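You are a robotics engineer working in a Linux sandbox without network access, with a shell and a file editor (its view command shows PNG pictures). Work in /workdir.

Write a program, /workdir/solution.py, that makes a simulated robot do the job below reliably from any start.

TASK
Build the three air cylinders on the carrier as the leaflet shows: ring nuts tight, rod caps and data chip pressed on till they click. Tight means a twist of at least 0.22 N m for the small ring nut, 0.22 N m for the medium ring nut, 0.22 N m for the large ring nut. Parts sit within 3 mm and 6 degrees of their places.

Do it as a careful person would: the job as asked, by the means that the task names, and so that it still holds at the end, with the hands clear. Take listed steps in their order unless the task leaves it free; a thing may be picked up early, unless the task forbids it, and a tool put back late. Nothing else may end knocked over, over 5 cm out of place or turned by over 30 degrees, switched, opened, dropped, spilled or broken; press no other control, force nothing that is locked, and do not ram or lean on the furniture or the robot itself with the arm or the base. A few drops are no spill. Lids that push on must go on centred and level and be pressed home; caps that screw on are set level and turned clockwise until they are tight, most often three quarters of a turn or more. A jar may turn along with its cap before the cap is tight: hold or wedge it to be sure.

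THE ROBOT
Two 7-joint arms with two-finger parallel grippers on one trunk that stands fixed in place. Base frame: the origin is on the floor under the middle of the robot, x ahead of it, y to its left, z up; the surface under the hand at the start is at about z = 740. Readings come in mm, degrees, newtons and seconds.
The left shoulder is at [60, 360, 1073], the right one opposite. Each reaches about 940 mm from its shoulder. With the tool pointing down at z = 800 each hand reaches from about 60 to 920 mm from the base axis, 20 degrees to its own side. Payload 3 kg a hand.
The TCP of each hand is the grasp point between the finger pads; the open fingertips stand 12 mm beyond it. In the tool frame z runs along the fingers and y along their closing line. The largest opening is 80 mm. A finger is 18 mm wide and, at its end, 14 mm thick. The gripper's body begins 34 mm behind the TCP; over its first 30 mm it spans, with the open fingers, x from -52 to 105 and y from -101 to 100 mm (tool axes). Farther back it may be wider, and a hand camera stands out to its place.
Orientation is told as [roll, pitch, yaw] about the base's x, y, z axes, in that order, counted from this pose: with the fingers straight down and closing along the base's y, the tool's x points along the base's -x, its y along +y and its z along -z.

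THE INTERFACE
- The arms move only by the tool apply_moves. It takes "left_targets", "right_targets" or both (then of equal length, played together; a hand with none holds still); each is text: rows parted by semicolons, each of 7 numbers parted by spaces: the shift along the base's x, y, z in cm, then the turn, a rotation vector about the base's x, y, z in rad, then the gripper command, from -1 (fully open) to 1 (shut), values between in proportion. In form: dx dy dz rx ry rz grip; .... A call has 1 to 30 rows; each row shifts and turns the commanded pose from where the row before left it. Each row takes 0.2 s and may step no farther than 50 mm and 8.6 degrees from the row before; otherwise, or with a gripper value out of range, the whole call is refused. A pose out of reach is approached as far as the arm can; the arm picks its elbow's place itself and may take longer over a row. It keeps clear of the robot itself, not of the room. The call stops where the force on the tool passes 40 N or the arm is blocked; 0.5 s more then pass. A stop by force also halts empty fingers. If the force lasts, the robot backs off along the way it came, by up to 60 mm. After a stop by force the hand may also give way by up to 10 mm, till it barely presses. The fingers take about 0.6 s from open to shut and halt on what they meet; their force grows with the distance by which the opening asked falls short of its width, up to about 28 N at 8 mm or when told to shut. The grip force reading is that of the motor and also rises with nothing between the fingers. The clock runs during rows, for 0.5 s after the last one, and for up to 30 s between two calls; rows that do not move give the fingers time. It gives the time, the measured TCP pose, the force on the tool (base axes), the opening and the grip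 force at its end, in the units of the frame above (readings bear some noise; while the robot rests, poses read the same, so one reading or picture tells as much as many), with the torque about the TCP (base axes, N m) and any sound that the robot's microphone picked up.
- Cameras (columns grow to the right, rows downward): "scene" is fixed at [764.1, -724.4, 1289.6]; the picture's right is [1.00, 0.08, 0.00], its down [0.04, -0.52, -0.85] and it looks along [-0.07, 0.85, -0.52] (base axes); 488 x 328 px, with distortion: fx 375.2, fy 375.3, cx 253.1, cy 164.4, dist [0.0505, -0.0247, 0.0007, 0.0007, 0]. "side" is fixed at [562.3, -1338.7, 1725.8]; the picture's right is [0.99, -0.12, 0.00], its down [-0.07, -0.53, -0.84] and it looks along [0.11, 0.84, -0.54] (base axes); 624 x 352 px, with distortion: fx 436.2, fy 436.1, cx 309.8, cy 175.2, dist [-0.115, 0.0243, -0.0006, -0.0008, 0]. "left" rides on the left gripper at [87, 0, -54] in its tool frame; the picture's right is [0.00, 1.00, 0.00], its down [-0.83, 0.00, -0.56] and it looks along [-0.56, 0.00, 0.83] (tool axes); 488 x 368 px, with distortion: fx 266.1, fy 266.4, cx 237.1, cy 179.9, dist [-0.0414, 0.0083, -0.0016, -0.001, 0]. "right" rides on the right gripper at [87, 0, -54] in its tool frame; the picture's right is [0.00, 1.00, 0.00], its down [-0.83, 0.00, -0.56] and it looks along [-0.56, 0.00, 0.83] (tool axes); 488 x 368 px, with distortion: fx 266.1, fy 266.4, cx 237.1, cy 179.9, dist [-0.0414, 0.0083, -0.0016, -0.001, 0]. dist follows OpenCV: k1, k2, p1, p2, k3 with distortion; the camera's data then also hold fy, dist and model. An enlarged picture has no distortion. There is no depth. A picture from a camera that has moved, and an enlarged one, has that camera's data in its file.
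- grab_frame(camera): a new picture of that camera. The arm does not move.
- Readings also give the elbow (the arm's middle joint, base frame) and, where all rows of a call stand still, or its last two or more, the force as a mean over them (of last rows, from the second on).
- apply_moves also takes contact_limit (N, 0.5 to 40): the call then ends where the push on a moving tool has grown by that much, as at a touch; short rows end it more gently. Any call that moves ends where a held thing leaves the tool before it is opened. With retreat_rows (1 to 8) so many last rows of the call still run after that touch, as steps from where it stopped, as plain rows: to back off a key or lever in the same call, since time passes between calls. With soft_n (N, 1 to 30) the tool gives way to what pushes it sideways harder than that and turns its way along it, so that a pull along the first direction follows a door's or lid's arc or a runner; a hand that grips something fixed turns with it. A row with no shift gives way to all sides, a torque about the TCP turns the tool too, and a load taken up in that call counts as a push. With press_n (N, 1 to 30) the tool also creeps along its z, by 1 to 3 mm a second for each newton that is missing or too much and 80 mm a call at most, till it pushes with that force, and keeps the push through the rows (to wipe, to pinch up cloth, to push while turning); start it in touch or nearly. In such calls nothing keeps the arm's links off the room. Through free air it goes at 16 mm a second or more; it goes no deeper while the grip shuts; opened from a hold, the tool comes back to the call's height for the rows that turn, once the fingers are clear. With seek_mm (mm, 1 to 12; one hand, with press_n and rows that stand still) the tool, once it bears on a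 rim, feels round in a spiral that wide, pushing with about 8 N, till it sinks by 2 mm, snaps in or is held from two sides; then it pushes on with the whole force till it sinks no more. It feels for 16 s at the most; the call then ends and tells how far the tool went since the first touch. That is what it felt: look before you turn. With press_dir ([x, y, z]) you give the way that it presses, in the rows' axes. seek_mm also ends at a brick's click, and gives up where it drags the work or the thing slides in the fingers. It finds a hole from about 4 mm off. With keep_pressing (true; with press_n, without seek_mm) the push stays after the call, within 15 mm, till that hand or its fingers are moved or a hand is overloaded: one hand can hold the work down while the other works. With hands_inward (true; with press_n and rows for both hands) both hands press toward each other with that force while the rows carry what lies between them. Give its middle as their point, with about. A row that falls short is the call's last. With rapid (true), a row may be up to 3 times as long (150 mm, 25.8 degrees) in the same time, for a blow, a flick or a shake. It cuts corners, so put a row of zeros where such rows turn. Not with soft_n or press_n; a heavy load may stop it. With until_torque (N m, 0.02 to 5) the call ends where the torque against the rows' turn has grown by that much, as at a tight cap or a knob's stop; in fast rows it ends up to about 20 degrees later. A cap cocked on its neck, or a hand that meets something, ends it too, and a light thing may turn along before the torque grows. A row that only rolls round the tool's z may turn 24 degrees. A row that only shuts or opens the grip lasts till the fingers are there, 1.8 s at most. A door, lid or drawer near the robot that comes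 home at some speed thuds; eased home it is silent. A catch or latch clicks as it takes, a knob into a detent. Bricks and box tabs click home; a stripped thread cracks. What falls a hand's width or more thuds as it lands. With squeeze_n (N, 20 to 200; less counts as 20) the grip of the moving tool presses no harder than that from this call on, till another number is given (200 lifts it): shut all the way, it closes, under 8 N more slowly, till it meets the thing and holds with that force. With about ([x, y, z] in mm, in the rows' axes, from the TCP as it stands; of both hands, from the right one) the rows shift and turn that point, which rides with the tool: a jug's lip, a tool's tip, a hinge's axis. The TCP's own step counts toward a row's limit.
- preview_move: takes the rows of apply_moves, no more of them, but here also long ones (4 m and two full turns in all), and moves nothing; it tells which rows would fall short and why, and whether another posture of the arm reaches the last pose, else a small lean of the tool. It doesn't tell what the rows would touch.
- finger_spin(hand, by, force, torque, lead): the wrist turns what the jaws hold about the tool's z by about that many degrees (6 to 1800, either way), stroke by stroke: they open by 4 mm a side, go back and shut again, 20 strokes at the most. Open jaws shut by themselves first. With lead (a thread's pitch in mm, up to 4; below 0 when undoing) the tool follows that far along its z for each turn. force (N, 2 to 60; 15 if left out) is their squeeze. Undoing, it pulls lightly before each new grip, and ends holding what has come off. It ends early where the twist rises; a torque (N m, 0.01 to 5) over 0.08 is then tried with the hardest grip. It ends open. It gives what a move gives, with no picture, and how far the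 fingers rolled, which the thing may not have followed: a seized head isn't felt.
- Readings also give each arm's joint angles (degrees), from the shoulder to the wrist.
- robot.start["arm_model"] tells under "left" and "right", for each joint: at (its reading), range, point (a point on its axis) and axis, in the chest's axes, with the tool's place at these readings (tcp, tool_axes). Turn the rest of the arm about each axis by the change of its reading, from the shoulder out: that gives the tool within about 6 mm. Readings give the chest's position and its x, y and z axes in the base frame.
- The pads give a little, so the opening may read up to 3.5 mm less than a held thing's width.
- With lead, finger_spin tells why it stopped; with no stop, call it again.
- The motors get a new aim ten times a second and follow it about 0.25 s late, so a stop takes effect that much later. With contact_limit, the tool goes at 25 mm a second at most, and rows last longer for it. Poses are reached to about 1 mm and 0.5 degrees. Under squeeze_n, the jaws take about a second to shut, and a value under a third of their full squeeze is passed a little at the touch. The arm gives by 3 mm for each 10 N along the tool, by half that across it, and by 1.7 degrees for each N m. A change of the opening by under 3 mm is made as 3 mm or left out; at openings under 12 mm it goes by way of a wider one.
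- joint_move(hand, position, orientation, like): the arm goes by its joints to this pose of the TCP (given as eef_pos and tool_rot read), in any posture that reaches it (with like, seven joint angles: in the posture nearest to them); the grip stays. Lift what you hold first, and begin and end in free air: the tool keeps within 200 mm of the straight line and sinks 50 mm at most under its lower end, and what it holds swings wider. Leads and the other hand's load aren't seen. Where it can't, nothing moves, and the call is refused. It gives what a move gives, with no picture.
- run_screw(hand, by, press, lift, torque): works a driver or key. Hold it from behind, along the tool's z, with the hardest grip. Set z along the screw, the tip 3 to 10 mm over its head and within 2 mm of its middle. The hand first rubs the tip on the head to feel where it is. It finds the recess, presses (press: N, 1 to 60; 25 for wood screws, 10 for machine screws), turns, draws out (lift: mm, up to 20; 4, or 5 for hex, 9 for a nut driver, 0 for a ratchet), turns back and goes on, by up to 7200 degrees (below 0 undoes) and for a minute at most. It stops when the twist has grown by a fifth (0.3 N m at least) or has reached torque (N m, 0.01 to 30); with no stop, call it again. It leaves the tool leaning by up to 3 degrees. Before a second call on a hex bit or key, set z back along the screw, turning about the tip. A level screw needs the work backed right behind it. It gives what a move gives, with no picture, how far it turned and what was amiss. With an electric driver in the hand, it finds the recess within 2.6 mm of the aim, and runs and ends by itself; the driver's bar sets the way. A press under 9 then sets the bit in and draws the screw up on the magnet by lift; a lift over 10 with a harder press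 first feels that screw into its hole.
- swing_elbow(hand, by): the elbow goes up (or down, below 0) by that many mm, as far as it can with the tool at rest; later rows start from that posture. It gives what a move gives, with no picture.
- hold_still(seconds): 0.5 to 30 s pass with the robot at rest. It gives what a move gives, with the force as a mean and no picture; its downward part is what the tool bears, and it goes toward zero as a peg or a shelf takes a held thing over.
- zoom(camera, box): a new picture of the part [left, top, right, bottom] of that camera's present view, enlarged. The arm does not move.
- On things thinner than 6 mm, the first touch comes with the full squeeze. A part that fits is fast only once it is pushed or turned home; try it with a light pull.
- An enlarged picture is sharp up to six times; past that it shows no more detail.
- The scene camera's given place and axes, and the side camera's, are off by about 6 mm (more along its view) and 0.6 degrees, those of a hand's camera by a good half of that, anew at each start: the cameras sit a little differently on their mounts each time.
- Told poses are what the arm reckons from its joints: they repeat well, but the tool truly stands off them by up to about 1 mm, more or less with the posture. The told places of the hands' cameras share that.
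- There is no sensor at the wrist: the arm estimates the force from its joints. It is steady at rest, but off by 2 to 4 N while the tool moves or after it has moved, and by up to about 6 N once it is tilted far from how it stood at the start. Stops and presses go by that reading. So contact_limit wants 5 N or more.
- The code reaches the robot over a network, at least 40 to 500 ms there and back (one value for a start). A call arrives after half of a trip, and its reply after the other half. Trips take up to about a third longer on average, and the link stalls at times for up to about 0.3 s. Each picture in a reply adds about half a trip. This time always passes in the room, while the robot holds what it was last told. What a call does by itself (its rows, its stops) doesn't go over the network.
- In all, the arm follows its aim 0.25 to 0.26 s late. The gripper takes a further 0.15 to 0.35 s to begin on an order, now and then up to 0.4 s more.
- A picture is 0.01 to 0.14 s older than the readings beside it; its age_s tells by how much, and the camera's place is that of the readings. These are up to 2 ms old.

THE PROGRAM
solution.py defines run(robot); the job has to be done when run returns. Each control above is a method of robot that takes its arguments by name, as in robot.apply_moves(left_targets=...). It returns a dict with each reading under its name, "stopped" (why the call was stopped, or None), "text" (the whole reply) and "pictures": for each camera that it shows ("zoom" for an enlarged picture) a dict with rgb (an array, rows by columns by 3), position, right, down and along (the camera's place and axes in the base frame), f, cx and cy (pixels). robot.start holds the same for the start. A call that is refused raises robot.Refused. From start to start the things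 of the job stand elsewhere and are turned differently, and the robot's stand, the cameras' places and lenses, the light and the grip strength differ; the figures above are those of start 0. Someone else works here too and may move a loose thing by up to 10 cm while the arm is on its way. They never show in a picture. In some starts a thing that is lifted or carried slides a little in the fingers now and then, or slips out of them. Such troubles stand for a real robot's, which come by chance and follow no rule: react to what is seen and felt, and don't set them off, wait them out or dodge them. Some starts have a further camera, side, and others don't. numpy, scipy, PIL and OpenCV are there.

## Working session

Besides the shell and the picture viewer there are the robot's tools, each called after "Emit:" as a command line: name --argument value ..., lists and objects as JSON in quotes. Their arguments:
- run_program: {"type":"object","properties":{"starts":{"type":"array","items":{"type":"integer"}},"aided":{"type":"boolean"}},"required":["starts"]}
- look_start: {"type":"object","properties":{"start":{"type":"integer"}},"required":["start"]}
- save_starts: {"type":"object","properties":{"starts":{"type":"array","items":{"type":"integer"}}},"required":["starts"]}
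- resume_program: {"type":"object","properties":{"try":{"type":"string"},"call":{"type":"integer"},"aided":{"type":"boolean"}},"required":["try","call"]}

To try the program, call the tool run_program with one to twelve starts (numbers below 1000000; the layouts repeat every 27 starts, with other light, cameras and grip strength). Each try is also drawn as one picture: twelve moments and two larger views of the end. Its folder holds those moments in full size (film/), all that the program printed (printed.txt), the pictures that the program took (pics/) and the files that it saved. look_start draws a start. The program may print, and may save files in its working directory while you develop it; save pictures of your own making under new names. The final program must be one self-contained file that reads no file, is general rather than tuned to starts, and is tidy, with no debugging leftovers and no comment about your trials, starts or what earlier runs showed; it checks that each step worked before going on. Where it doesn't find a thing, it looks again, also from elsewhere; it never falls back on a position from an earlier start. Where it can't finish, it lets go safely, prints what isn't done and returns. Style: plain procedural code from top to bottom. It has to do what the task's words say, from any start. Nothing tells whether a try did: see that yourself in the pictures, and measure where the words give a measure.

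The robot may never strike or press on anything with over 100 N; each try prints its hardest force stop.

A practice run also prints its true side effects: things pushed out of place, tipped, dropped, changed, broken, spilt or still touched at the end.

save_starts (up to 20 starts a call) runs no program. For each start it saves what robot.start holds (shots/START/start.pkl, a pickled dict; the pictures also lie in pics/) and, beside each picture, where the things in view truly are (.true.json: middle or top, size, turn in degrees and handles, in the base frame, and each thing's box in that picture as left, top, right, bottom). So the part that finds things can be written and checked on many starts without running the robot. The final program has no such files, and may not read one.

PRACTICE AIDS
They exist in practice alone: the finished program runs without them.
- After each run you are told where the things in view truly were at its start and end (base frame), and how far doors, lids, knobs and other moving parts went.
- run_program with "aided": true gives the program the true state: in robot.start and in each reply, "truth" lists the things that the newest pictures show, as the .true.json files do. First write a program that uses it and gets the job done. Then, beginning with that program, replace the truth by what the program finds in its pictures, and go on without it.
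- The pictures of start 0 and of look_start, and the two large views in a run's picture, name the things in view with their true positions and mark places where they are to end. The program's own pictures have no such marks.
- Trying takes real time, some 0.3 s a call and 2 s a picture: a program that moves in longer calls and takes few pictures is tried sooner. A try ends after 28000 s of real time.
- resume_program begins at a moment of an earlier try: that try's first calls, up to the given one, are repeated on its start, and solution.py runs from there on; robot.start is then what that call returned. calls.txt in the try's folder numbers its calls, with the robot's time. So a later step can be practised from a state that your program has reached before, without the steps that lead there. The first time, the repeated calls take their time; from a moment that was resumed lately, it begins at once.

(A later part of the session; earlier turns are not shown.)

```bash
cd /workdir && cat src/10_head.py src/20_vision.py
```

```text
"""Builds three air cylinders on their carrier, step by step as the leaflet shows.

The hand cameras are calibrated on the carrier and find every part by its known shape. The left
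hand fits the parts; one that it cannot take upright is first set down within its reach.
Lengths are in mm and angles in degrees. A hand's pose is [x, y, z, yaw, pitch]: the fingers always
close along a level line, and a positive pitch points them away from the camera's side.
"""
from copy import copy
from types import SimpleNamespace

import cv2
import numpy as np
from scipy.optimize import least_squares
from scipy.spatial.transform import Rotation

# ---------------------------------------------------------------- the kit and the robot

SIZES = ("small", "medium", "large")
BORE = (12.5, 16.0, 20.0)
ROD = (5.0, 6.0, 8.0)
FOOT_TOP = 10.0
STEPS = ("barrel", "piston", "spring", "guide bush", "ring nut", "rod cap")

# Each colour is a weighting of red, green and blue; EITHER is a step in brightness of any sign.
BLUE, BLACK, RED, BRASS, GREEN, BRIGHT, EITHER = range(7)
WEIGHTS = np.array([[-.7, -.3, 1], [-.34, -.33, -.33], [1, -.5, -.5], [.8, .2, -1], [-.6, 1, -.4],
                    [.34, .33, .33], [.34, .33, .33]], np.float32)

# The carrier's frame has its origin on the table, under the middle pocket.
POCKETS = np.array([[0, 81.75], [0, 0], [0, -91.75]])
POCKET_HALF = (23.5, 27.0, 31.0)
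SOCKET = np.array([-44.87, 41.85])
PLATE_MIDDLE, PLATE_HALF = np.array([-9.0, -8.0]), np.array([54.0, 137.0])
PLATE_TOP, SOCKET_TOP, POCKET_TOP = 12.0, 18.5, 20.4

# The leaflet's frame has its origin at the middle of its lower edge.
LEAFLET_HALF, LEAFLET_LENGTH, LEAFLET_SLOPE = 219.0, 309.0, np.radians(60.4)

SHOULDER = {"left": np.array([60.0, 360, 1073]), "right": np.array([60.0, -360, 1073])}
UPPER_ARM, FOREARM = 327.0, 393.0
SIDE = {"left": 1, "right": -1}
OTHER = {"left": "right", "right": "left"}
LOOKOUTS = (("left", 640, 520, 0), ("left", 740, 420, 20), ("right", 690, -200, -15), ("right", 640, 0, 0),
            ("left", 520, 380, 0), ("right", 520, -240, 0), ("left", 600, 140, 0), ("left", 720, 600, -50),
            ("right", 700, -330, 50), ("left", 740, 250, 50), ("left", 700, 150, -50))
TOOL_DOWN = np.diag([-1.0, 1, -1])
UP = np.array([0.0, 0, 1])

world = SimpleNamespace()


class Trouble(Exception):
    """A step cannot be done."""


class Stuck(Trouble):
    """A part cannot be fitted the way it is held."""


class Lost(Trouble):
    """A part is not where it should be."""

    def __init__(self, part, how):
        super().__init__(f"the {part.name} {how}")
        self.part = part


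def make_part(kind, size):
    """A part's shape in its own frame, which has its origin under the middle of its foot.

    solid: stacked cylinders (radius, bottom, top). rings: (radius, height, colour, inward), with
    the way from the edge into that colour as (outward, upward). sides: (radius, bottom, top,
    colour). width and hold: the diameter that the fingers take, and the TCP's height on the part.
    tilts: the ways it can rest on the table. steady: the tilt from which it tips back onto its foot.
    waists: the heights at which it can be taken once it has toppled, the best first. mouth: the
    radius of the opening under a part whose two ends have much the same outline.
    """
    bore, rod, colour = BORE[size], ROD[size], (BLUE, BLACK, RED)[size]
    part = SimpleNamespace(kind=kind, size=size, name=f"{SIZES[size]} {kind}", colour=colour, foot=0.0,
                           inner=[], tilts=(0, 90, 180), steady=45.0, waists=(8,), mouth=0.0,
                           pos=None, axes=np.eye(3), fitted=False)
    if kind == "barrel":
        r = bore + 4
        part.foot, part.width, part.hold = bore + 4.9, 2 * r, 57.0
        part.tilts, part.steady, part.waists = (0, 91), 26.0, (42, 24)
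        part.solid = [(r - .4, 0, 50), (r, 50, 62)]
        part.rings = []
        part.inner = [(r, 50.4, colour, (0, -1)), (r - .27, 62, EITHER, (-1, 0)), (bore - .1, 60.8, BLACK, (-1, 0))]
        part.sides = [(r - .4, 11, 49, colour), (r + .15, 51, 61, EITHER)]
    elif kind == "piston":
        r = bore - .4
        part.colour, part.width, part.hold = EITHER, 2 * rod, 88.0
        part.tilts, part.steady, part.waists = (0, 90 + bearing([83, r - rod])), 22.0, (60, 42, 25, 78, 6)
        part.solid = [(r, 0, 12), (rod - .08, 12, 94.8), (rod - 1.25, 94.8, 96)]
        part.rings = [(rod - .08, 94.8, EITHER, (-1, -1))]
        part.inner = [(r + .4, 5.6, BLACK, (0, 1)), (r, 7.9, BLACK, (0, -1)), (r + .1, 12.2, EITHER, (-1, 0)),
                      (rod - 1.25, 96, EITHER, (-1, 0))]
        part.sides = [(rod - .08, 14, 94, EITHER)]
    elif kind == "spring":
        r = rod + 4.05
        part.width, part.hold = 2 * r, 33.0
        part.tilts, part.steady, part.waists = (0, 90), 26.0, (20,)
        part.solid = [(r, 2.2, 32.2)]
        part.rings = [(r, 2.2, colour, (-1, 1)), (r, 32.2, colour, (-1, -1))]
        part.sides = [(r, 3, 31, colour)]
    elif kind == "guide bush":
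        r, boss = bore + 3.25, rod + 4.42
        part.colour, part.width, part.hold = BRASS, 2 * boss, 23.0
        part.tilts = (0, 90 + bearing([13, r - boss]), 180)
        part.solid = [(bore - .4, 0, 6), (r, 6, 9), (boss, 9, 22)]
        part.rings = [(r, 6, BRASS, (-1, 1)), (r, 9, BRASS, (-1, -1)), (boss, 22, BRASS, (-1, -1))]
        part.inner = [(rod + .25, 22.1, BLACK, (-1, 0)), (rod + .25, -.1, BLACK, (-1, 0))]
        part.sides = [(boss, 10, 21, BRASS)]
    elif kind == "ring nut":
        r = bore + 8.2
        part.width, part.hold, part.steady, part.mouth = 2 * r + .6, 21.0, 60.0, bore + 4.3
        part.solid = [(r, .5, 16)]
        part.rings = [(r, .5, colour, (-1, 1)), (r, 16, colour, (-1, -1))]
        part.inner = [(rod + 5.6, 16.1, EITHER, (-1, 0)), (part.mouth, .4, EITHER, (-1, 0))]
        part.sides = [(r + .05, 1, 15, colour)]
    elif kind == "rod cap":
        r = rod + 3.96
        part.width, part.hold, part.mouth = 2 * r, 17.0, rod + .25
        part.solid = [(r, 0, 15), (r - 1.8, 15, 17)]
        part.rings = [(r, 0, colour, (-1, 1)), (r, 15, colour, (-1, -1)), (r - 1.8, 17, colour, (-1, -1))]
        part.sides = [(r, 1, 14, colour)]
    else:
        part.name, part.colour, part.width, part.hold = kind, GREEN, 18.0, 20.5
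        part.solid = [(8.93, 1.2, 16), (8.2, 16, 17)]
        part.rings = [(8.93, 1.2, GREEN, (-1, 1)), (8.93, 16, GREEN, (-1, -1)), (8.2, 17, GREEN, (-1, -1))]
        part.sides = [(8.93, 2, 15, GREEN)]
    part.height = part.solid[-1][2]
    part.radius = max(max(r for r, _, _ in part.solid), part.foot * np.sqrt(2))
    return part


def make_fixture(kind, pos, yaw):
    """The carrier or the leaflet."""
    return SimpleNamespace(kind=kind, name=kind, pos=pos, axes=about_z(yaw), height=2 * POCKET_TOP, radius=120.0,
                           fitted=False)


# ---------------------------------------------------------------- geometry

def unit(v):
    return v / (np.linalg.norm(v, axis=-1, keepdims=True) + 1e-12)


def turn(rotvec):
    return Rotation.from_rotvec(rotvec, degrees=True).as_matrix()


def about_z(angle):
    c, s = np.cos(np.radians(angle)), np.sin(np.radians(angle))
    return np.array([[c, -s, 0], [s, c, 0], [0, 0, 1]])


def bearing(v):
    return np.degrees(np.arctan2(v[1], v[0]))


def wrap(angle, period=360.0):
    return (angle + period / 2) % period - period / 2


def tool_axes(pose):
    return about_z(pose[3]) @ turn([0, -pose[4], 0]) @ TOOL_DOWN


def middle(part):
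    return part.pos + part.axes[:, 2] * part.height / 2


def tilt_of(axes):
    return np.degrees(np.arccos(np.clip(axes[2, 2], -1, 1)))


def upright(part):
    """Whether a part stands rather than lies."""
    return tilt_of(part.axes) < 45


def solids_of(part):
    """The part as stacked cylinders, with one round its square foot."""
    return part.solid + ([(part.foot * 1.4, 0, FOOT_TOP)] if part.foot else [])


def underside(part, axes):
    """How far the part reaches below its origin when it is turned so."""
    slant = np.hypot(axes[0, 2], axes[1, 2])
    return max(r * slant - z * axes[2, 2] for r, *ends in part.solid + [(part.foot, 0, 0)] for z in ends)


def resting(part, axes):
    """Where the origin of a part that is turned so lies, seen from the spot on the table under its middle."""
    return np.array([*(-axes[:2, 2] * part.height / 2), underside(part, axes)])


def propped(part):
    """Whether a loose part rests on more than the bare table."""
    aloft = part.pos[2] - underside(part, part.axes) > world.table + 1.5
    return not part.fitted and (aloft or min(abs(tilt_of(part.axes) - tilt) for tilt in part.tilts) > 1)


def apart(a, b):
    return np.linalg.norm((a - b)[..., :2], axis=-1)


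def on_carrier(xy, height):
    return world.carrier.pos + world.carrier.axes @ np.array([xy[0], xy[1], height])


def cuts_box(low, high, a, b):
    """Which of the segments from a to b pass through an upright box."""
    d = np.where(np.abs(b - a) < 1e-9, 1e-9, b - a)
    t0, t1 = (np.asarray(low) - a) / d, (np.asarray(high) - a) / d
    return np.maximum(np.minimum(t0, t1).max(-1), 0) < np.minimum(np.maximum(t0, t1).min(-1), 1)


def cuts_part(part, a, b, grow=0.0):
    """Which of the segments from a to b, in the part's frame, pass through it."""
    a, b = np.broadcast_arrays(a, b)
    d = np.where(np.abs(b - a) < 1e-9, 1e-9, b - a)
    nearest = -(a[..., :2] * d[..., :2]).sum(-1) / (d[..., :2] ** 2).sum(-1)
    hit = np.zeros(a.shape[:-1], bool)
    for r, bottom, top in part.solid:
        t0, t1 = (bottom - grow - a[..., 2]) / d[..., 2], (top + grow - a[..., 2]) / d[..., 2]
        t0, t1 = np.maximum(np.minimum(t0, t1), 0), np.minimum(np.maximum(t0, t1), 1)
        t = np.minimum(np.maximum(nearest, t0), t1)[..., None]
        hit |= (t0 < t1) & (((a[..., :2] + t * d[..., :2]) ** 2).sum(-1) < (r + grow) ** 2)
    if part.foot:
        half = part.foot + grow
        hit |= cuts_box([-half, -half, .9 - grow], [half, half, FOOT_TOP + grow], a, b)
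    return hit


def finger_boxes(opening):
    """Both fingers as boxes (low corner, high corner) in the tool's frame."""
    h = opening / 2
    one = [([-9, h, -6.3], [9, h + 14.5, 12.2]), ([-10, h + 7, -15], [10, h + 21, -6.3]),
           ([-11, h + 11, -22], [11, h + 25, -15]), ([-11, h, -34], [11, h + 27, -22])]
    return one + [([lo[0], -hi[1], lo[2]], [hi[0], -lo[1], hi[2]]) for lo, hi in one]


# ---------------------------------------------------------------- pictures

def make_view(picture, hand):
    """A hand camera's picture together with the hand's state at that moment."""
    view = SimpleNamespace(rgb=picture["rgb"], hand=hand, opening=opening_of(hand), dist=picture.get("dist"),
                           f=np.array([picture["f"], picture.get("fy", picture["f"])]),
                           centre=np.array([picture["cx"], picture["cy"]]) - .5)
    view.tcp, view.tool = tool_of(hand)
    view.eye, view.axes = mounted(view, world.mount[hand])
    return view


def told_mount(picture, hand):
    """The camera's place and rotation vector in the tool's frame, as the robot tells them."""
    tcp, tool = tool_of(hand)
    axes = np.array([picture["right"], picture["down"], picture["along"]], float)
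    return np.concatenate([(picture["position"] - tcp) @ tool,
                           Rotation.from_matrix(tool.T @ axes.T).as_rotvec(degrees=True)])


def mounted(view, mount):
    return view.tcp + view.tool @ mount[:3], (view.tool @ turn(mount[3:6])).T


def project(view, points, camera=None):
    eye, axes = camera or (view.eye, view.axes)
    p = (points - eye) @ axes.T
    xy = p[..., :2] / np.maximum(p[..., 2:], 1.0)
    if view.dist is not None:
        k1, k2, p1, p2, k3 = view.dist
        x, y = np.moveaxis(np.clip(xy, -1.5, 1.5), -1, 0)
        r = x * x + y * y
        g = 1 + r * (k1 + r * (k2 + r * k3))
        xy = np.stack([x * g + 2 * p1 * x * y + p2 * (r + 2 * x * x),
                       y * g + p1 * (r + 2 * y * y) + 2 * p2 * x * y], -1)
    return xy * view.f + view.centre


def in_picture(view, pixels, border=3):
    rows, columns = view.rgb.shape[:2]
    return ((pixels >= border) & (pixels < np.array([columns, rows]) - 1 - border)).all(-1)


def pixels_per_mm(view, point):
    return view.f[0] / max((point - view.eye) @ view.axes[2], 20.0)


def sample(image, pixels):
    flat = pixels.reshape(-1, 2).astype(np.float32)
    padded = np.pad(flat, ((0, -len(flat) % 1024 or 1024), (0, 0))).reshape(-1, 1024, 2)
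    values = cv2.remap(image, padded, None, cv2.INTER_LINEAR, borderMode=cv2.BORDER_REPLICATE)
    return values.reshape(-1, *image.shape[2:])[:len(flat)].reshape(pixels.shape[:-1] + image.shape[2:])


def grab(hand):
    return make_view(world.robot.grab_frame(camera=hand)["pictures"][hand], hand)


def zoom(hand, box):
    reply = world.robot.zoom(camera=hand, box=[int(round(v)) for v in box])
    return make_view(reply["pictures"]["zoom"], hand)


def look_at(hand, point, radius):
    """An enlarged picture of what lies within the radius of a point."""
    whole = make_view(world.lens[hand], hand)
    size = np.array(whole.rgb.shape[1::-1], float)
    half = size * np.clip(radius * pixels_per_mm(whole, point) / size[1], 1 / 11, 1 / 2)
    centre = np.clip(project(whole, point), half, size - half)
    return zoom(hand, [*(centre - half), *(centre + half)])


# ---------------------------------------------------------------- outlines

def edge_rows(points, tangents, inward, colour):
    """Edge samples as rows: point, tangent, the way into the colour, and the colour."""
    rows = np.empty((len(points), 10))
    rows[:, :3], rows[:, 3:6], rows[:, 6:9], rows[:, 9] = points, tangents, inward, colour
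    return rows


def line_edge(a, b, inward, colour, spacing):
    a, b = np.array(a, float), np.array(b, float)
    count = max(2, int(np.linalg.norm(b - a) / spacing))
    return edge_rows(np.linspace(a, b, count), unit(b - a), inward, colour)


def ring_edge(r, z, colour, inward, spacing):
    a = np.linspace(0, 2 * np.pi, max(12, int(2 * np.pi * r / spacing)), endpoint=False)
    out = np.stack([np.cos(a), np.sin(a), 0 * a], 1)
    return edge_rows(r * out + z * UP, np.cross(UP, out), inward[0] * out + inward[1] * UP, colour)


def square_edge(half, z, colour, rise, spacing):
    sides = [about_z(a) for a in (0, 90, 180, 270)]
    return np.vstack([line_edge(s @ [half, 1.5 - half, z], s @ [half, half - 1.5, z], s @ [-1, 0, rise],
                                colour, spacing) for s in sides])


def hidden(view, points, part):
    """Which of a part's points lie behind a finger, the leaflet or another part, as the camera sees them."""
    eye, ends = (view.eye - view.tcp) @ view.tool, (points - view.tcp) @ view.tool
    result = leaflet_gap(points) < -3
    for low, high in finger_boxes(view.opening):
        result |= cuts_box(np.array(low) - .7, np.array(high) + .7, eye, ends)
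    for other in world.parts:
        if other.name != part.name and other.pos is not None:
            result |= cuts_part(other, (view.eye - other.pos) @ other.axes, (points - other.pos) @ other.axes, .4)
    return result


def own_outline(part, eye, spacing):
    """The edges that a part shows to an eye at that place in its frame."""
    contour = [ring_edge(*ring, spacing) for ring in part.rings]
    for r, bottom, top, colour in part.sides:
        spread = np.degrees(np.arccos(min(1.0, r / (np.hypot(eye[0], eye[1]) + 1e-6))))
        for sign in (-1, 1):
            out = about_z(bearing(eye) + sign * spread)[:, 0]
            contour.append(line_edge(r * out + bottom * UP, r * out + top * UP, -out, colour, spacing))
    if part.foot:
        contour += [square_edge(part.foot, z, part.colour, rise, spacing) for z, rise in ((.9, 1), (FOOT_TOP, -1))]
        for x, y in ((1, 1), (1, -1), (-1, 1), (-1, -1)):
            corner = part.foot * np.array([x, y, 0])
            contour.append(line_edge(corner + 1.5 * UP, corner + 9 * UP, [-x, -y, 0], part.colour, spacing))
    contour = np.vstack(contour)
    ray = unit(contour[:, :3] - eye)
    across = unit(np.cross(contour[:, 3:6], ray))
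    beside = contour[:, :3] - .25 * across * np.sign((across * contour[:, 6:9]).sum(1))[:, None]
    contour = contour[~cuts_part(part, eye, beside + 150 * ray)]
    if not part.inner:
        return contour
    inner = np.vstack([ring_edge(*ring, spacing) for ring in part.inner])
    lifted = inner[:, :3] + np.where(inner[:, 2:3] > part.height - 1.5, 1.3, 0) * UP
    return np.vstack([contour, inner[~cuts_part(part, eye, lifted, -.1)]])


def shown_edges(part, eye, spacing):
    if part.kind == "carrier":
        return carrier_outline(eye, 2 * spacing)
    return leaflet_outline(3 * spacing) if part.kind == "leaflet" else own_outline(part, eye, spacing)


def outline(part, pos, axes, view, spacing=1.2):
    """The part's edges that this view can show, in the part's frame."""
    edges = shown_edges(part, (view.eye - pos) @ axes, spacing)
    points = pos + edges[:, :3] @ axes.T
    seen = in_picture(view, project(view, points)) & ~hidden(view, points, part)
    if part.fitted:
        seen &= points[:, 2] > world.table + POCKET_TOP
    return edges[seen]


def leaflet_outline(spacing):
    """The dark panel and the coloured figures in the leaflet's lowest row, in its frame."""
    corners = np.array([[11, -14, 0], [11, -196, 0], [82, -196, 0], [82, -14, 0]], float)
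    edges = [line_edge(a, b, corners.mean(0) - (a + b) / 2, BLACK, 2 * spacing)
             for a, b in zip(corners, np.roll(corners, 1, 0))]
    for up, left, r, colour in ((50, -45, 13, BLUE), (50, -159, 18, RED), (55, 146, 9, BLUE), (50, 67, 11, RED)):
        edges.append(ring_edge(r, 0, colour, (-1, 0), spacing))
        edges[-1][:, :2] += up, left
    edges.append(line_edge([1, -210, 0], [1, 210, 0], [1, 0, 0], BRIGHT, 4 * spacing))
    edges, lean = np.vstack(edges), turn([0, -np.degrees(LEAFLET_SLOPE), 0])
    edges[:, :9] = (edges[:, :9].reshape(-1, 3) @ lean.T).reshape(-1, 9)
    return edges


def carrier_outline(eye, spacing):
    """The pockets' bright rims and the socket's dark outline, in the carrier's frame."""
    edges = []
    for xy, half in zip(POCKETS, POCKET_HALF):
        rim = square_edge(half, POCKET_TOP, BRIGHT, 0, spacing)
        rim[:, :2] += xy
        edges.append(rim)
    ring = ring_edge(12.3, SOCKET_TOP, BLACK, (-1, 0), spacing / 2)
    ring[:, :2] += SOCKET
    return np.vstack(edges + [ring[((eye - ring[:, :3]) * ring[:, 6:9]).sum(1) > 5]])


# ---------------------------------------------------------------- fitting outlines to pictures

def colour_planes(view, blur, part=None):
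    """The picture as one plane per colour; a spring's coils are closed up to a solid shape."""
    planes = cv2.GaussianBlur(view.rgb.astype(np.float32), (0, 0), .8) @ WEIGHTS.T
    if part is not None and part.kind == "spring":
        width = int(4.5 * pixels_per_mm(view, middle(part))) | 1
        disc = cv2.getStructuringElement(cv2.MORPH_ELLIPSE, (width, width))
        planes[..., part.colour] = cv2.morphologyEx(planes[..., part.colour].copy(), cv2.MORPH_CLOSE, disc)
    return cv2.GaussianBlur(planes, (0, 0), blur)


def pick_plane(planes, pixels, colours):
    """Each edge's own colour at its pixels; the edges run along the pixels' first axis."""
    values = np.empty(pixels.shape[:-1], np.float32)
    for colour in np.unique(colours):
        values[colours == colour] = sample(np.ascontiguousarray(planes[..., int(colour)]), pixels[colours == colour])
    return values


def edge_frames(edges, to_pixels):
    """Where the edges fall in the picture, their direction there, and their inward normal."""
    pixels = to_pixels(edges[:, :3])
    along = unit(to_pixels(edges[:, :3] + .1 * edges[:, 3:6]) - pixels)
    normal = along[:, ::-1] * [1, -1]
    inward = ((to_pixels(edges[:, :3] + .1 * edges[:, 6:9]) - pixels) * normal).sum(1)
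    return pixels, along, normal * np.where(inward < 0, -1, 1)[:, None]


def trace_edges(planes, edges, to_pixels, reach):
    """The picture's edge nearest to each model edge, within reach (pixels), and whether there is one."""
    pixels, along, normal = edge_frames(edges, to_pixels)
    steps = np.arange(-reach - 1, reach + 1.01, .5)
    grid = (pixels[:, None, None] + normal[:, None, None] * steps[:, None, None]
            + along[:, None, None] * np.array([-2, 0, 2])[:, None])
    profile = pick_plane(planes, grid, edges[:, 9]).mean(2)
    slope, steps = profile[:, 2:] - profile[:, :-2], steps[1:-1]
    slope = np.where(edges[:, 9:] == EITHER, np.abs(slope), slope)
    grain = np.median(np.abs(planes[::7, 1::7] - planes[::7, :-1:7]), (0, 1))
    floor = np.maximum(1.2, 4 * grain)[edges[:, 9].astype(int), None]
    peak = np.zeros(slope.shape, bool)
    peak[:, 1:-1] = (slope[:, 1:-1] >= slope[:, 2:]) & (slope[:, 1:-1] > slope[:, :-2]) & (slope[:, 1:-1] > floor)
    merit = peak * np.abs(slope) ** .7 * np.exp(-.5 * (steps / (.8 * reach)) ** 2)
    row, k = np.arange(len(edges)), np.clip(merit.argmax(1), 1, len(steps) - 2)
    a, b, c = slope[row, k - 1], slope[row, k], slope[row, k + 1]
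    offset = steps[k] + .25 * np.clip((a - c) / np.minimum(a - 2 * b + c, -1e-6), -1, 1)
    return pixels + normal * offset[:, None], normal, peak[row, k]


def refine(targets, x, prior, spread, reaches):
    """Fits parameters so that model edges fall on the pictures' edges.

    Each target is (planes, pixels per mm, edges_for(x), pixels_for(x, points)). Gives the parameters
    and the share of the model's edges that were found where they belong.
    """
    support = 0.0
    for reach in reaches:
        found, total = [], 0
        for planes, scale, edges_for, pixels_for in targets:
            edges = edges_for(x)
            total += len(edges)
            if len(edges):
                hit, normal, ok = trace_edges(planes, edges, lambda p: pixels_for(x, p), max(2.5, reach * scale))
                found.append((pixels_for, edges[ok, :3], hit[ok], normal[ok] / max(reach * scale / 4, .6)))
        if sum(len(f[1]) for f in found) < 12:
            return x, 0.0

        def misses(y):
            return np.concatenate([((f(y, p) - hit) * normal).sum(1) for f, p, hit, normal in found])

        def residuals(y):
            m = misses(y)
            return np.concatenate([np.sign(m) * np.sqrt(np.log1p(m * m)) * .4, (y - prior) / spread])

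        x = least_squares(residuals, x, diff_step=None, x_scale=np.minimum(spread, 1.0), max_nfev=12).x
        support = (np.abs(misses(x)) < 2.2).sum() / total
    return x, support


def edge_scores(planes, edges, to_pixels, pixel_sets, contrast):
    """How well the edges are borne out at each of several sets of pixels (edges by sets by 2)."""
    normal = edge_frames(edges, to_pixels)[2][:, None]
    slope = (pick_plane(planes, pixel_sets + normal, edges[:, 9])
             - pick_plane(planes, pixel_sets - normal, edges[:, 9])) / contrast
    slope = np.where(edges[:, 9:] == EITHER, np.abs(slope) - .1, np.maximum(slope, 0))
    return (slope / (1 + np.abs(slope))).mean(0)


def trial_scores(part, views, pivot, trials, step):
    """How well the views bear out the part after each of many trials: a shift, and a turn about the pivot."""
    rotations, scores = turn(trials[:, 3:]), np.zeros(len(trials))
    for view in views:
        edges = outline(part, part.pos, part.axes, view, 2.5)
        blur = max(.8, .5 * step * pixels_per_mm(view, middle(part)))
        planes, arms = colour_planes(view, blur, part), part.pos + edges[:, :3] @ part.axes.T - pivot
        for some in np.array_split(np.arange(len(trials)), 1 + len(trials) // 1000) if len(edges) else ():
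            points = pivot + np.einsum("tij,ej->eti", rotations[some], arms) + trials[some, :3]
            scores[some] += edge_scores(planes, edges, lambda p: project(view, part.pos + p @ part.axes.T),
                                        project(view, points), 25 / (blur + 1))
    return scores / len(views)


def fit_part(part, views, spread, frame=None, pivot=None):
    """The part's pose that best explains the views, near its present one: (pos, axes, support).

    spread tells how far it may have shifted along, and turned about, the frame's three axes.
    """
    frame = np.eye(3) if frame is None else frame
    pivot = part.pos if pivot is None else pivot
    spread = np.array(spread, float)

    def placed(x):
        rotation = turn(frame @ x[3:])
        return pivot + rotation @ (part.pos - pivot) + frame @ x[:3], rotation @ part.axes

    def pixels_in(view):
        def pixels_for(x, points):
            pos, axes = placed(x)
            return project(view, pos + points @ axes.T)
        return pixels_for

    x = np.zeros(6)
    sweep = max(part.radius, part.height / 2 * np.linalg.norm(np.cross(part.axes[:, 2], frame[:, 2])))
    oblique = np.linalg.norm(np.cross(unit(middle(part) - views[0].eye), frame[:, 2]))
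    lever = np.array([1, 1, 1 if oblique > .1 else 10] + [57.3 / max(part.height, 25) * 1.5] * 2 + [57.3 / sweep])
    free = max((spread / lever > .5).sum(), 1)
    step = max(.8, (np.prod(np.maximum(4 * spread / lever, 1)) / min(24 ** free, 14000)) ** (1 / free))
    ranges = [np.arange(-int(2 * s / d), int(2 * s / d) + 1) * d for s, d in zip(spread, step * lever)]
    trials = np.stack(np.meshgrid(*ranges), -1).reshape(-1, 6)
    if len(trials) > 1:
        scores = trial_scores(part, views, pivot, trials @ np.kron(np.eye(2), frame.T), step)
        x = trials[(scores - .004 * ((trials / spread) ** 2).sum(1)).argmax()]
    targets = [(colour_planes(view, .7, part), pixels_per_mm(view, middle(part)),
                lambda y, view=view: outline(part, *placed(y), view), pixels_in(view)) for view in views]
    x, support = refine(targets, x, np.zeros(6), spread, (1.5 * step, 1.0, .7, .6))
    return (*placed(x), support)


def foot_turn(part, view):
    """A barrel's axes, turned about its length so that its square foot best matches the view."""
    planes = colour_planes(view, 2.0)

    def score(axes):
        def to_pixels(points):
            return project(view, part.pos + points @ axes.T)

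        edges = outline(part, part.pos, axes, view)
        edges = edges[edges[:, 2] <= FOOT_TOP]
        return edge_scores(planes, edges, to_pixels, to_pixels(edges[:, :3])[:, None], 12)[0] if len(edges) > 9 else 0

    return max((part.axes @ about_z(roll) for roll in sorted(range(-45, 45, 3), key=abs)), key=score)


def fit_resting(part, view, shift):
    """Like fit_part, for a part at rest; only one that is propped may rise or tilt."""
    trial, lying = copy(part), abs(part.axes[2, 2]) < .97
    if propped(part):
        sight = unit(middle(part) - view.eye)
        across, slide = unit(np.cross(view.axes[1], sight)), min(shift, 1.5)
        frame = np.array([across, np.cross(sight, across), sight]).T
        return fit_part(part, [view], (slide, slide, .5, 1, 1, 1), frame, middle(part))
    if part.foot and not lying:
        trial.foot = 0.0
        trial.pos = fit_part(trial, [view], (shift, shift, .01, .01, .01, .01), pivot=middle(trial))[0]
        trial.foot, shift = part.foot, .8
        trial.axes = foot_turn(trial, view)
    swing = 4 if lying else 1.5 if part.foot else .01
    return fit_part(trial, [view], (shift, shift, .01, .01, .01, swing), pivot=middle(trial))


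def fit_propped(part, views):
    """Like fit_part, for a part that may lean on something: random trials close in on what all the views show."""
    trial, random, sight = copy(part), np.random.default_rng(0), unit(middle(part) - views[0].eye)
    trial.pos, trial.foot = part.pos - 6 * sight, 0.0
    if part.kind == "piston":  # only the rod's ends count, as any straight edge would bear out the rest
        trial.sides = [(r, z, z + 15, colour) for r, bottom, top, colour in part.sides for z in (bottom, top - 15)]
    unseen = np.array([[*10 * sight, 0, 0, 0], [0, 0, 0, *7 * np.cross(sight, part.axes[:, 2])]])
    scatter = unseen.T @ unseen + np.diag(np.repeat([1.5, 240 / max(part.height, 34)], 3) ** 2)
    for step in (1.5, 1.2, 1, .8, .6, .6, .6):
        pivot, trials = middle(trial), random.multivariate_normal(np.zeros(6), scatter, 1500)
        best = trials[np.argsort(-trial_scores(trial, views, pivot, trials, step))[:30]]
        rotation, scatter = turn(best[:, 3:].mean(0)), 1.3 * np.cov(best.T) + .02 * np.eye(6)
        trial.pos, trial.axes = pivot + rotation @ (trial.pos - pivot) + best[:, :3].mean(0), rotation @ trial.axes
    if part.foot:
        trial.foot = part.foot
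        trial.axes = foot_turn(trial, views[0])
    return fit_part(trial, views, (.3, .3, .3, .5, .5, .5), pivot=middle(trial))


def mouth_contrast(part, view):
    """How much darker the view is just inside the rim of the part's mouth than just outside it."""
    plane, rim = colour_planes(view, .8)[..., BRIGHT] + 6, ring_edge(part.mouth, 0, EITHER, (1, 0), 1.0)
    inside, outside = (sample(plane, project(view, part.pos + (rim[:, :3] + by * rim[:, 6:9]) @ part.axes.T))
                       for by in (-1.5, 1.0))
    return np.median(np.log(outside / inside))


def tell_ends(part, view):
    """Turns a resting part's pose end for end if the view shows that its mouth is at the other end."""
    facing = unit(view.eye - middle(part)) @ part.axes[:, 2]
    if part.mouth and abs(facing) > .35:
        turned = copy(part)
        turned.pos, turned.axes = part.pos + part.height * part.axes[:, 2], part.axes * [1, -1, -1]
        turned.pos, turned.axes, _ = fit_resting(turned, view, 1.0)
        if mouth_contrast(turned, view) > .2 if facing > 0 else mouth_contrast(part, view) < .1:
            part.pos, part.axes = turned.pos, turned.axes
```

```bash
cd /workdir && cp bak/solution_v4.py solution.py && cat src/30_motion.py src/40_plan.py src/45_calib.py
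```

```text
# ---------------------------------------------------------------- moving the arms

def reading(hand, name):
    return np.array(world.reply[f"{hand}_{name}"], float)


def opening_of(hand):
    return float(reading(hand, "grip_width"))


def tool_of(hand):
    rotation = Rotation.from_euler("xyz", reading(hand, "tool_rot"), degrees=True)
    return reading(hand, "eef_pos"), rotation.as_matrix() @ TOOL_DOWN


def as_pose(hand, tcp, tool):
    """The pose of a tool near the present one, with the yaw counted on past half a turn."""
    yaw = world.yaw[hand] + wrap(bearing(tool[:, 1]) - 90 - world.yaw[hand])
    return np.array([*tcp, yaw, np.degrees(np.arctan2(tool[:, 2] @ about_z(yaw)[:, 0], -tool[2, 2]))])


def pose_of(hand):
    return as_pose(hand, *tool_of(hand))


def aim_of(hand):
    return as_pose(hand, *world.aim[hand])


def raised(pose, by):
    return pose + np.array([0, 0, by, 0, 0])


def take_reply(hand, reply, astray=False):
    """Notes a reply, and the pose that the next rows will count from."""
    world.reply = reply
    world.heard += [line for line in reply["text"].splitlines() if line.startswith("heard")]
    (tcp, tool), (aim, axes) = tool_of(hand), world.aim[hand]
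    free = np.linalg.norm(reading(hand, "wrist_force")) < 5.5
    if astray or reply["stopped"] or (free and (np.linalg.norm(tcp - aim) > 2 or np.abs(tool - axes).max() > .025)):
        world.aim[hand] = (tcp, tool)


def rows_for(hand, poses):
    """The argument that takes a hand through the poses, one row each."""
    rows, (tcp, tool) = [], world.aim[hand]
    for pose in poses:
        spin = Rotation.from_matrix(tool_axes(pose) @ tool.T).as_rotvec()
        rows.append([*(pose[:3] - tcp) / 10, *spin, 1 - world.opening[hand] / 40])
        tcp, tool = pose[:3], tool_axes(pose)
    return {f"{hand}_targets": "; ".join(" ".join(f"{v:.5f}" for v in row) for row in rows)}


def send(hand, poses, **options):
    """Plays one row per pose. Gives why the arm stopped early, or None."""
    for first in range(0, len(poses), 24):
        some = leg(aim_of(hand), poses[first], 45, 8) + poses[first + 1:first + 24]
        reply = world.robot.apply_moves(**rows_for(hand, some), **options)
        world.aim[hand], world.yaw[hand] = (some[-1][:3], tool_axes(some[-1])), some[-1][3]
        take_reply(hand, reply, "press_n" in options)
        part = world.held[hand]
        if part is not None and ("left the tool" in (reply["stopped"] or "") or opening_of(hand) < part.span - 5):
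            world.held[hand], world.opening[hand] = None, min(80.0, part.span + 10)
            part.pos, part.axes = carried(pose_of(hand), part.grip)
            raise Lost(part, "slipped out of the fingers")
        if world.reply["stopped"]:
            return world.reply["stopped"]
    return None


def leg(start, end, step=36.0, swing=6.5):
    """Poses along a straight line, eased in and out."""
    change = end - start
    length = max(np.linalg.norm(change[:3]) / step, np.hypot(change[3], change[4]) / swing)
    count = int(np.ceil(length))
    weights = np.ones(max(count, 1)) if count < 2 else np.array([.4, *np.ones(count - 1), .45, .15])
    return list(start + np.outer(np.cumsum(weights) / weights.sum(), change))


def move(hand, *waypoints, step=36.0, **options):
    """Moves through the waypoints. Gives why the arm stopped early, or None."""
    poses = [aim_of(hand)]
    for waypoint in waypoints:
        poses += leg(poses[-1], np.array(waypoint, float), step)
    return send(hand, poses[1:] + poses[-1:], **options)


def set_fingers(hand, opening):
    """Opens the fingers to that width, or shuts them on what lies between them."""
    world.opening[hand] = float(np.clip(opening, 0, 80))
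    row = f"0 0 0 0 0 0 {1 - world.opening[hand] / 40:.4f}"
    for _ in range(3):
        take_reply(hand, world.robot.apply_moves(**{f"{hand}_targets": row}))
        if not world.reply["stopped"]:
            break


# ---------------------------------------------------------------- room for the hand

def box_surface(low, high, spacing):
    lines = [np.linspace(a, b, int(np.ceil((b - a) / spacing)) + 1) for a, b in zip(low, high)]
    grid = np.stack(np.meshgrid(*lines), -1).reshape(-1, 3)
    return grid[((grid == low) | (grid == high)).any(1)]


BODY = np.vstack([box_surface(low, high, spacing) for low, high, spacing in (
    ([-19, -98, -42], [19, 98, -34], 7), ([-25, -104, -70], [25, 104, -42], 9),
    ([-32, -104, -125], [32, 104, -70], 14), ([-53, -16, -85], [-29, 16, -43], 8),
    ([28, -8, -102], [80, 8, -66], 9), ([75, -17, -86], [115, 17, -58], 8), ([82, -17, -58], [104, 17, -46], 8),
    ([-46, -46, -295], [46, 46, -102], 14))])
WRIST = np.vstack([[[r * np.cos(a), y, r * np.sin(a)] for a in np.arange(0, 6.2, .26) for r, y in
                    [(56, y) for y in range(-56, 127, 14)] + [(r, y) for r in (20, 40) for y in (-62, 130)]],
                   box_surface([0, 55, -46], [200, 135, 46], 15)])


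def wrist_of(hand, pose):
    """The wrist's middle: 207 mm behind the TCP and 88 mm off the tool's axis, toward the shoulder."""
    axis = tool_axes(pose)[:, 2]
    back = pose[:3] - 207 * axis
    toward = SHOULDER[hand] - back
    return back + 88 * unit(toward - axis * (toward @ axis))


def stretch(hand, pose):
    return np.linalg.norm(wrist_of(hand, pose) - SHOULDER[hand])


def forearm_slope(hand, pose):
    """The forearm's angle from the vertical, with the elbow up."""
    length, drop = stretch(hand, pose), (SHOULDER[hand] - wrist_of(hand, pose))[2]
    at_wrist = np.arccos(min(1.0, (length ** 2 + FOREARM ** 2 - UPPER_ARM ** 2) / (2 * length * FOREARM)))
    return np.degrees(np.arccos(drop / length) - at_wrist) - 12


def winding(hand, pose):
    """Roughly the last joint's angle in this pose."""
    return SIDE[hand] * (pose[3] - bearing(pose[:3] - SHOULDER[hand]))


def strain(hand, pose):
    """How awkward a pose is for the arm; infinite where it is out of reach."""
    length, wound = stretch(hand, pose), winding(hand, pose)
    outward, sideways = pose[4] * np.cos(np.radians(wound)), abs(pose[4] * np.sin(np.radians(wound)))
    if not (330 < length < 716 and -201 - abs(pose[4]) / 6 < wound < 100 - .7 * sideways and outward > -48):
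        return np.inf
    bend = forearm_slope(hand, pose) - outward
    awkward = abs(wound) / 60 + abs(pose[4]) / 8 + (sideways + max(0.0, -outward)) / 12 + max(0.0, length - 705) / 3
    return awkward + max(0.0, -bend) / 3 if bend > -24 else np.inf


def forearm_of(hand, pose):
    """The wrist's middle and the forearm's axes: toward the elbow, toward the side of its spine, and across."""
    axis, slope = tool_axes(pose)[:, 2], np.radians(forearm_slope(hand, pose))
    level = unit((SHOULDER[hand] - wrist_of(hand, pose)) * [1, 1, 0])
    along, left = level * np.sin(slope) + UP * np.cos(slope), np.cross(level, UP)
    hinge = np.cross(axis, along)
    hinge = unit(hinge * np.sign(hinge @ left) + .1 * left)
    wrist = pose[:3] - 207 * axis + 88 * unit(np.cross(hinge, axis))
    return wrist, np.array([along, -SIDE[hand] * hinge, np.cross(along, hinge)])


def hand_points(hand, pose, opening):
    """Points all over the fingers, the hand, the wrist and the forearm."""
    fingers = [box_surface(low, high, 5) for low, high in finger_boxes(opening)]
    wrist, axes = forearm_of(hand, pose)
    return np.vstack([pose[:3] + np.vstack(fingers + [BODY]) @ tool_axes(pose).T, wrist + WRIST @ axes])


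def columns_of(part):
    """A part as upright columns that stand on the table: rows of x, y, radius and top."""
    slant = np.sqrt(max(0.0, 1 - part.axes[2, 2] ** 2))
    rows = []
    for r, bottom, top in solids_of(part):
        for z in np.linspace(bottom, top, 2 + int(slant * (top - bottom) / 6)):
            centre = part.pos + z * part.axes[:, 2]
            rows.append([centre[0], centre[1], r, centre[2] + r * slant])
    return np.array(rows[1::2] if slant < .05 and part.axes[2, 2] > 0 else rows)


def obstacles(*leave_out):
    kept = [p for p in world.parts if p.pos is not None and not any(p is q for q in leave_out)]
    return np.vstack([columns_of(p) for p in kept] + [np.zeros((0, 4))])


def leaflet_gap(points):
    if world.leaflet is None:
        return np.full(len(points), np.inf)
    back, across, height = ((points - world.leaflet.pos) @ world.leaflet.axes).T
    sheet = height * np.cos(LEAFLET_SLOPE) - back * np.sin(LEAFLET_SLOPE)
    return np.max([np.abs(across) - LEAFLET_HALF, sheet, height - LEAFLET_LENGTH * np.sin(LEAFLET_SLOPE)], 0)


def carrier_gap(points):
    local = (points - world.carrier.pos) @ world.carrier.axes
    blocks = [(PLATE_MIDDLE, PLATE_HALF, PLATE_TOP), (SOCKET, 12.3, SOCKET_TOP)]
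    blocks += [(xy, half, POCKET_TOP) for xy, half in zip(POCKETS, POCKET_HALF)]
    return np.min([np.maximum((np.abs(local[:, :2] - xy) - half).max(1), local[:, 2] - top)
                   for xy, half, top in blocks], 0)


def clearance(points, columns, far=30.0):
    """The least gap between the points and the parts, the carrier and the leaflet."""
    gap = min(far, leaflet_gap(points).min() - 2)
    points = points[points[:, 2] < max(columns[:, 3].max(initial=0), world.table + POCKET_TOP) + far]
    if not len(points):
        return gap
    low, high = points.min(0) - far, points.max(0) + far
    near = columns[((columns[:, :2] + columns[:, 2:3] > low[:2]) & (columns[:, :2] - columns[:, 2:3] < high[:2])).all(1)
                   & (columns[:, 3] > low[2])]
    aside = np.hypot(points[:, 0, None] - near[:, 0], points[:, 1, None] - near[:, 1]) - near[:, 2]
    gap = np.maximum(aside, points[:, 2, None] - near[:, 3]).min(initial=gap)
    return min(gap, carrier_gap(points).min())


def part_points(part, pos, axes):
    """Points round a part's rims, were it placed so."""
    rims = [ring_edge(r, z, 0, (0, 0), 6)[:, :3] for r, bottom, top in solids_of(part)
            for z in np.linspace(bottom, top, 2 + int((top - bottom) / 12))]
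    return pos + np.vstack(rims) @ axes.T


def carried(pose, grip):
    """Where a held part is when the hand stands in this pose: (pos, axes)."""
    tool = tool_axes(pose)
    return pose[:3] + tool @ grip[0], tool @ grip[1]


def travel_clearance(hand, poses, columns):
    part = world.held[hand]
    gaps = []
    for pose in poses:
        points = hand_points(hand, pose, max(opening_of(hand), world.opening[hand]))
        if part is not None:
            points = np.vstack([points, part_points(part, *carried(pose, part.grip))])
        gaps.append(min(clearance(points, columns), points[:, 2].min() - world.table))
    return min(gaps)


def within_reach(hand, pose):
    """The pose, drawn in toward the shoulder as far as the arm needs it."""
    pose = pose.copy()
    while stretch(hand, pose) > 714:
        pose[:2] -= 2 * unit(pose[:2] - SHOULDER[hand][:2])
    return pose


def lifted_clear(hand, pose, columns, need):
    """The pose, raised until it leaves that much room; None if it never does."""
    for lift in np.arange(0, max(world.table + 330 - pose[2], 1), 12):
        lifted = within_reach(hand, raised(pose, lift))
        if travel_clearance(hand, [lifted], columns) >= need:
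            return lifted
    return None


def arch(hand, poses, columns, need):
    """The way through the poses, lifted in one gentle arch over what stands in it; None if there is none."""
    distance = apart(poses[:, None, :2], poses[:, :2])
    for _ in range(6):
        lifted = [lifted_clear(hand, pose, columns, need) for pose in poses]
        if any(pose is None for pose in lifted):
            return None
        heights = np.array(lifted)[:, 2]
        if (heights == poses[:, 2]).all():
            return np.array([poses[0], *lifted[1:-1], poses[-1]])
        heights = np.max(heights - 1.2 * np.maximum(distance - 20, 0), 1)
        poses[:, 2] = np.minimum(np.maximum.accumulate(heights), np.maximum.accumulate(heights[::-1])[::-1])
    return None


def route(hand, goal):
    """Waypoints across to the goal; the hand makes wide turns with its fingers down.

    A held part is carried low, and as far as may be neither over the carrier nor near the table's edge.
    """
    start, columns, holding = aim_of(hand), obstacles(world.held[hand]), world.held[hand] is not None
    turns = np.array([start[3:], goal[3:]])
    if abs(goal[3] - start[3]) > 45:
        turns = np.array([start[3:], [start[3], 0], [goal[3], 0], goal[3:]])
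    turned = np.cumsum([0, *np.linalg.norm(np.diff(turns, axis=0), axis=1) + 1e-6])
    share = np.linspace(0, 1, 2 + int(max(apart(goal, start) / 18, turned[-1] / 9)))
    line = start + share[:, None] * (goal - start)
    line[:, 3:] = np.stack([np.interp(share * turned[-1], turned, angle) for angle in turns.T], 1)
    if holding:
        slope = 1.2 * np.array([apart(line, start), apart(line, goal)])
        line[:, 2] = np.max([start[2] - slope[0], goal[2] - slope[1], 0 * share + min(start[2], goal[2])], 0)
    else:
        line[:, 2] = np.maximum(line[:, 2], goal[2])
    need = min(18.0, travel_clearance(hand, [raised(line[0], 40), raised(line[-1], 40)], columns) - 1)
    ways = []
    for pull in (0, 60, 130):
        if need > 0 and (not ways or holding and pull < apart(goal, start) / 2):
            poses = arch(hand, line - np.outer(np.sin(np.pi * share), [pull, 0, 0, 0, 0]), columns, need)
            if poses is not None:
                risky = (carrier_gap(poses[:, :3] * [1, 1, 0]) < 25) | (poses[:, 0] < world.front + 50)
                ways.append((np.mean(poses[:, 2] + 100 * risky) + pull / 8, poses))
    if not ways:
        raise Trouble(f"no free way for the {hand} hand")
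    return list(min(ways, key=lambda way: way[0])[1])


def in_reach(hand, *goals):
    """Asks the robot whether the arm gets to the first goal on its route, and straight on to the others."""
    try:
        across = route(hand, goals[0])
    except Trouble:
        return False
    poses = across[:-1:1 + len(across) // 20] + across[-1:] + list(goals)
    return "fall short" not in world.robot.preview_move(**rows_for(hand, poses))["text"]


def travel(hand, goal):
    """Takes the hand to a pose over whatever stands in between."""
    goal = np.array(goal, float)
    start, across = aim_of(hand), np.array(route(hand, goal))
    poses = leg(start, across[0]) if across[0, 2] > start[2] + .5 else []
    steps, stride = np.diff(across, axis=0), 38 if world.held[hand] is None else 22
    effort = np.maximum(np.linalg.norm(steps[:, :3], axis=1) / stride, np.hypot(steps[:, 3], steps[:, 4]) / 7)
    done = np.concatenate([[0], np.cumsum(effort + 1e-6)])
    marks = np.array(leg(np.zeros(5), np.array([done[-1], 0, 0, 0, 0]), 1.0))[:, 0]
    poses += list(np.stack([np.interp(marks, done, column) for column in across.T], 1))
    if across[-1, 2] > goal[2] + .5:
        poses += leg(across[-1], goal)
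    stopped = send(hand, poses + [goal])
    if stopped:
        raise Trouble(f"the {hand} arm was stopped on its way ({stopped})")


def parking(hand):
    return np.array([470, 500 * SIDE[hand], world.table + 280, 0, 0])


def park(hand):
    """Takes a hand out of the other one's way."""
    if np.linalg.norm(aim_of(hand)[:3] - parking(hand)[:3]) > 20:
        travel(hand, parking(hand))


# ---------------------------------------------------------------- calibrating the hand cameras

def pad_outline(opening):
    """The dark pads' lower and outer edges on the camera's side, in the tool's frame."""
    h = opening / 2
    return np.vstack([edge for s in (1, -1) for edge in (
        line_edge([7.5, s * (h + 1.5), 10.6], [7.5, s * (h + 8), 10.6], [0, 0, -1], BLACK, .5),
        line_edge([8.75, s * (h + 9.5), -3], [7.6, s * (h + 9.6), 9], [0, -s, 0], BLACK, 1))])


def solve_mount(views, pad_view):
    """How the camera sits, from views of the carrier and of the pads: (mount, carrier, support)."""
    carrier, told = world.carrier, world.mount[pad_view.hand]
    rows, seen, yaws = [], [], []
    for view in views:
        pos, axes, support = fit_part(carrier, [view], (6, 6, 5, .01, .01, .6), pivot=middle(carrier))
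        if support > .5:
            rows.append(np.hstack([-view.tool, np.eye(3)]))
            seen.append(pos - carrier.pos)
            yaws.append(bearing(axes[:, 0]))
    if len(rows) < 3:
        return None, None, 0.0
    first = np.linalg.lstsq(np.vstack(rows + [np.diag([.02] * 5 + [.2])]), np.concatenate(seen + [np.zeros(6)]),
                            rcond=None)[0]

    def placed(x):
        return carrier.pos + x[6:9], about_z(x[9])

    def carrier_target(view):
        def pixels_for(x, points):
            return project(view, placed(x)[0] + points @ placed(x)[1].T, mounted(view, x))
        return (colour_planes(view, .7), pixels_per_mm(view, carrier.pos),
                lambda x: outline(carrier, *placed(x), view), pixels_for)

    def pad_pixels(x, points):
        return project(pad_view, pad_view.tcp + (points + [0, x[10], 0]) @ pad_view.tool.T, mounted(pad_view, x))

    prior = np.array([*told, 0, 0, 0, np.median(yaws), 0])
    x = prior + np.array([*first[:3], 0, 0, 0, *first[3:], 0, 0])
    spread = np.array([4, 4, 4, .6, .6, .6, 30, 30, 5, 5, 1])
    targets = [carrier_target(view) for view in views]
    x, _ = refine(targets, x, np.concatenate([x[:3], prior[3:]]), spread, (2.0, 1.2))
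    pad_edges, pad_planes = pad_outline(pad_view.opening), colour_planes(pad_view, .7)
    rise = np.arange(-12, 12.1, .4)[:, None] * np.array([0, 0, -1, 0, 0, 0, 0, 0, 1, 0, 0])
    pixel_sets = np.stack([pad_pixels(x + r, pad_edges[:, :3]) for r in rise], 1)
    scores = edge_scores(colour_planes(pad_view, 2.0), pad_edges, lambda p: pad_pixels(x, p), pixel_sets, 20)
    x = x + rise[scores.argmax()]
    targets.append((pad_planes, pixels_per_mm(pad_view, pad_view.tcp), lambda x: pad_edges, pad_pixels))
    x, support = refine(targets, x, prior, spread, (1.5, 1.0, .7, .6))
    return x[:6], make_fixture("carrier", placed(x)[0], x[9]), support


def calibrate(hand):
    """Looks at the carrier from three sides and works out how the hand's camera sits."""
    side, views = SIDE[hand], []
    world.opening[hand] = 44.0
    offset = np.array([-35.0, 0]) if hand == "left" else np.array([-85.0, -85])
    for yaw in (0, 65 * side, -65 * side):
        pose = within_reach(hand, np.array([*on_carrier(offset, 145), yaw, 0]))
        travel(hand, pose)
        spots = ([-12, 45], [0, -50]) if hand == "left" else ([-5, -45],)
        views += [look_at(hand, on_carrier(xy, POCKET_TOP), 62) for xy in spots]
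        if yaw == 0:
            pad_view = look_at(hand, pose[:3] - 5 * UP, 32)
    mount, carrier, support = solve_mount(views, pad_view)
    if support < .6:
        raise Trouble(f"the {hand} camera could not be calibrated on the carrier")
    world.mount[hand], world.carrier, world.table = mount, carrier, carrier.pos[2]
```

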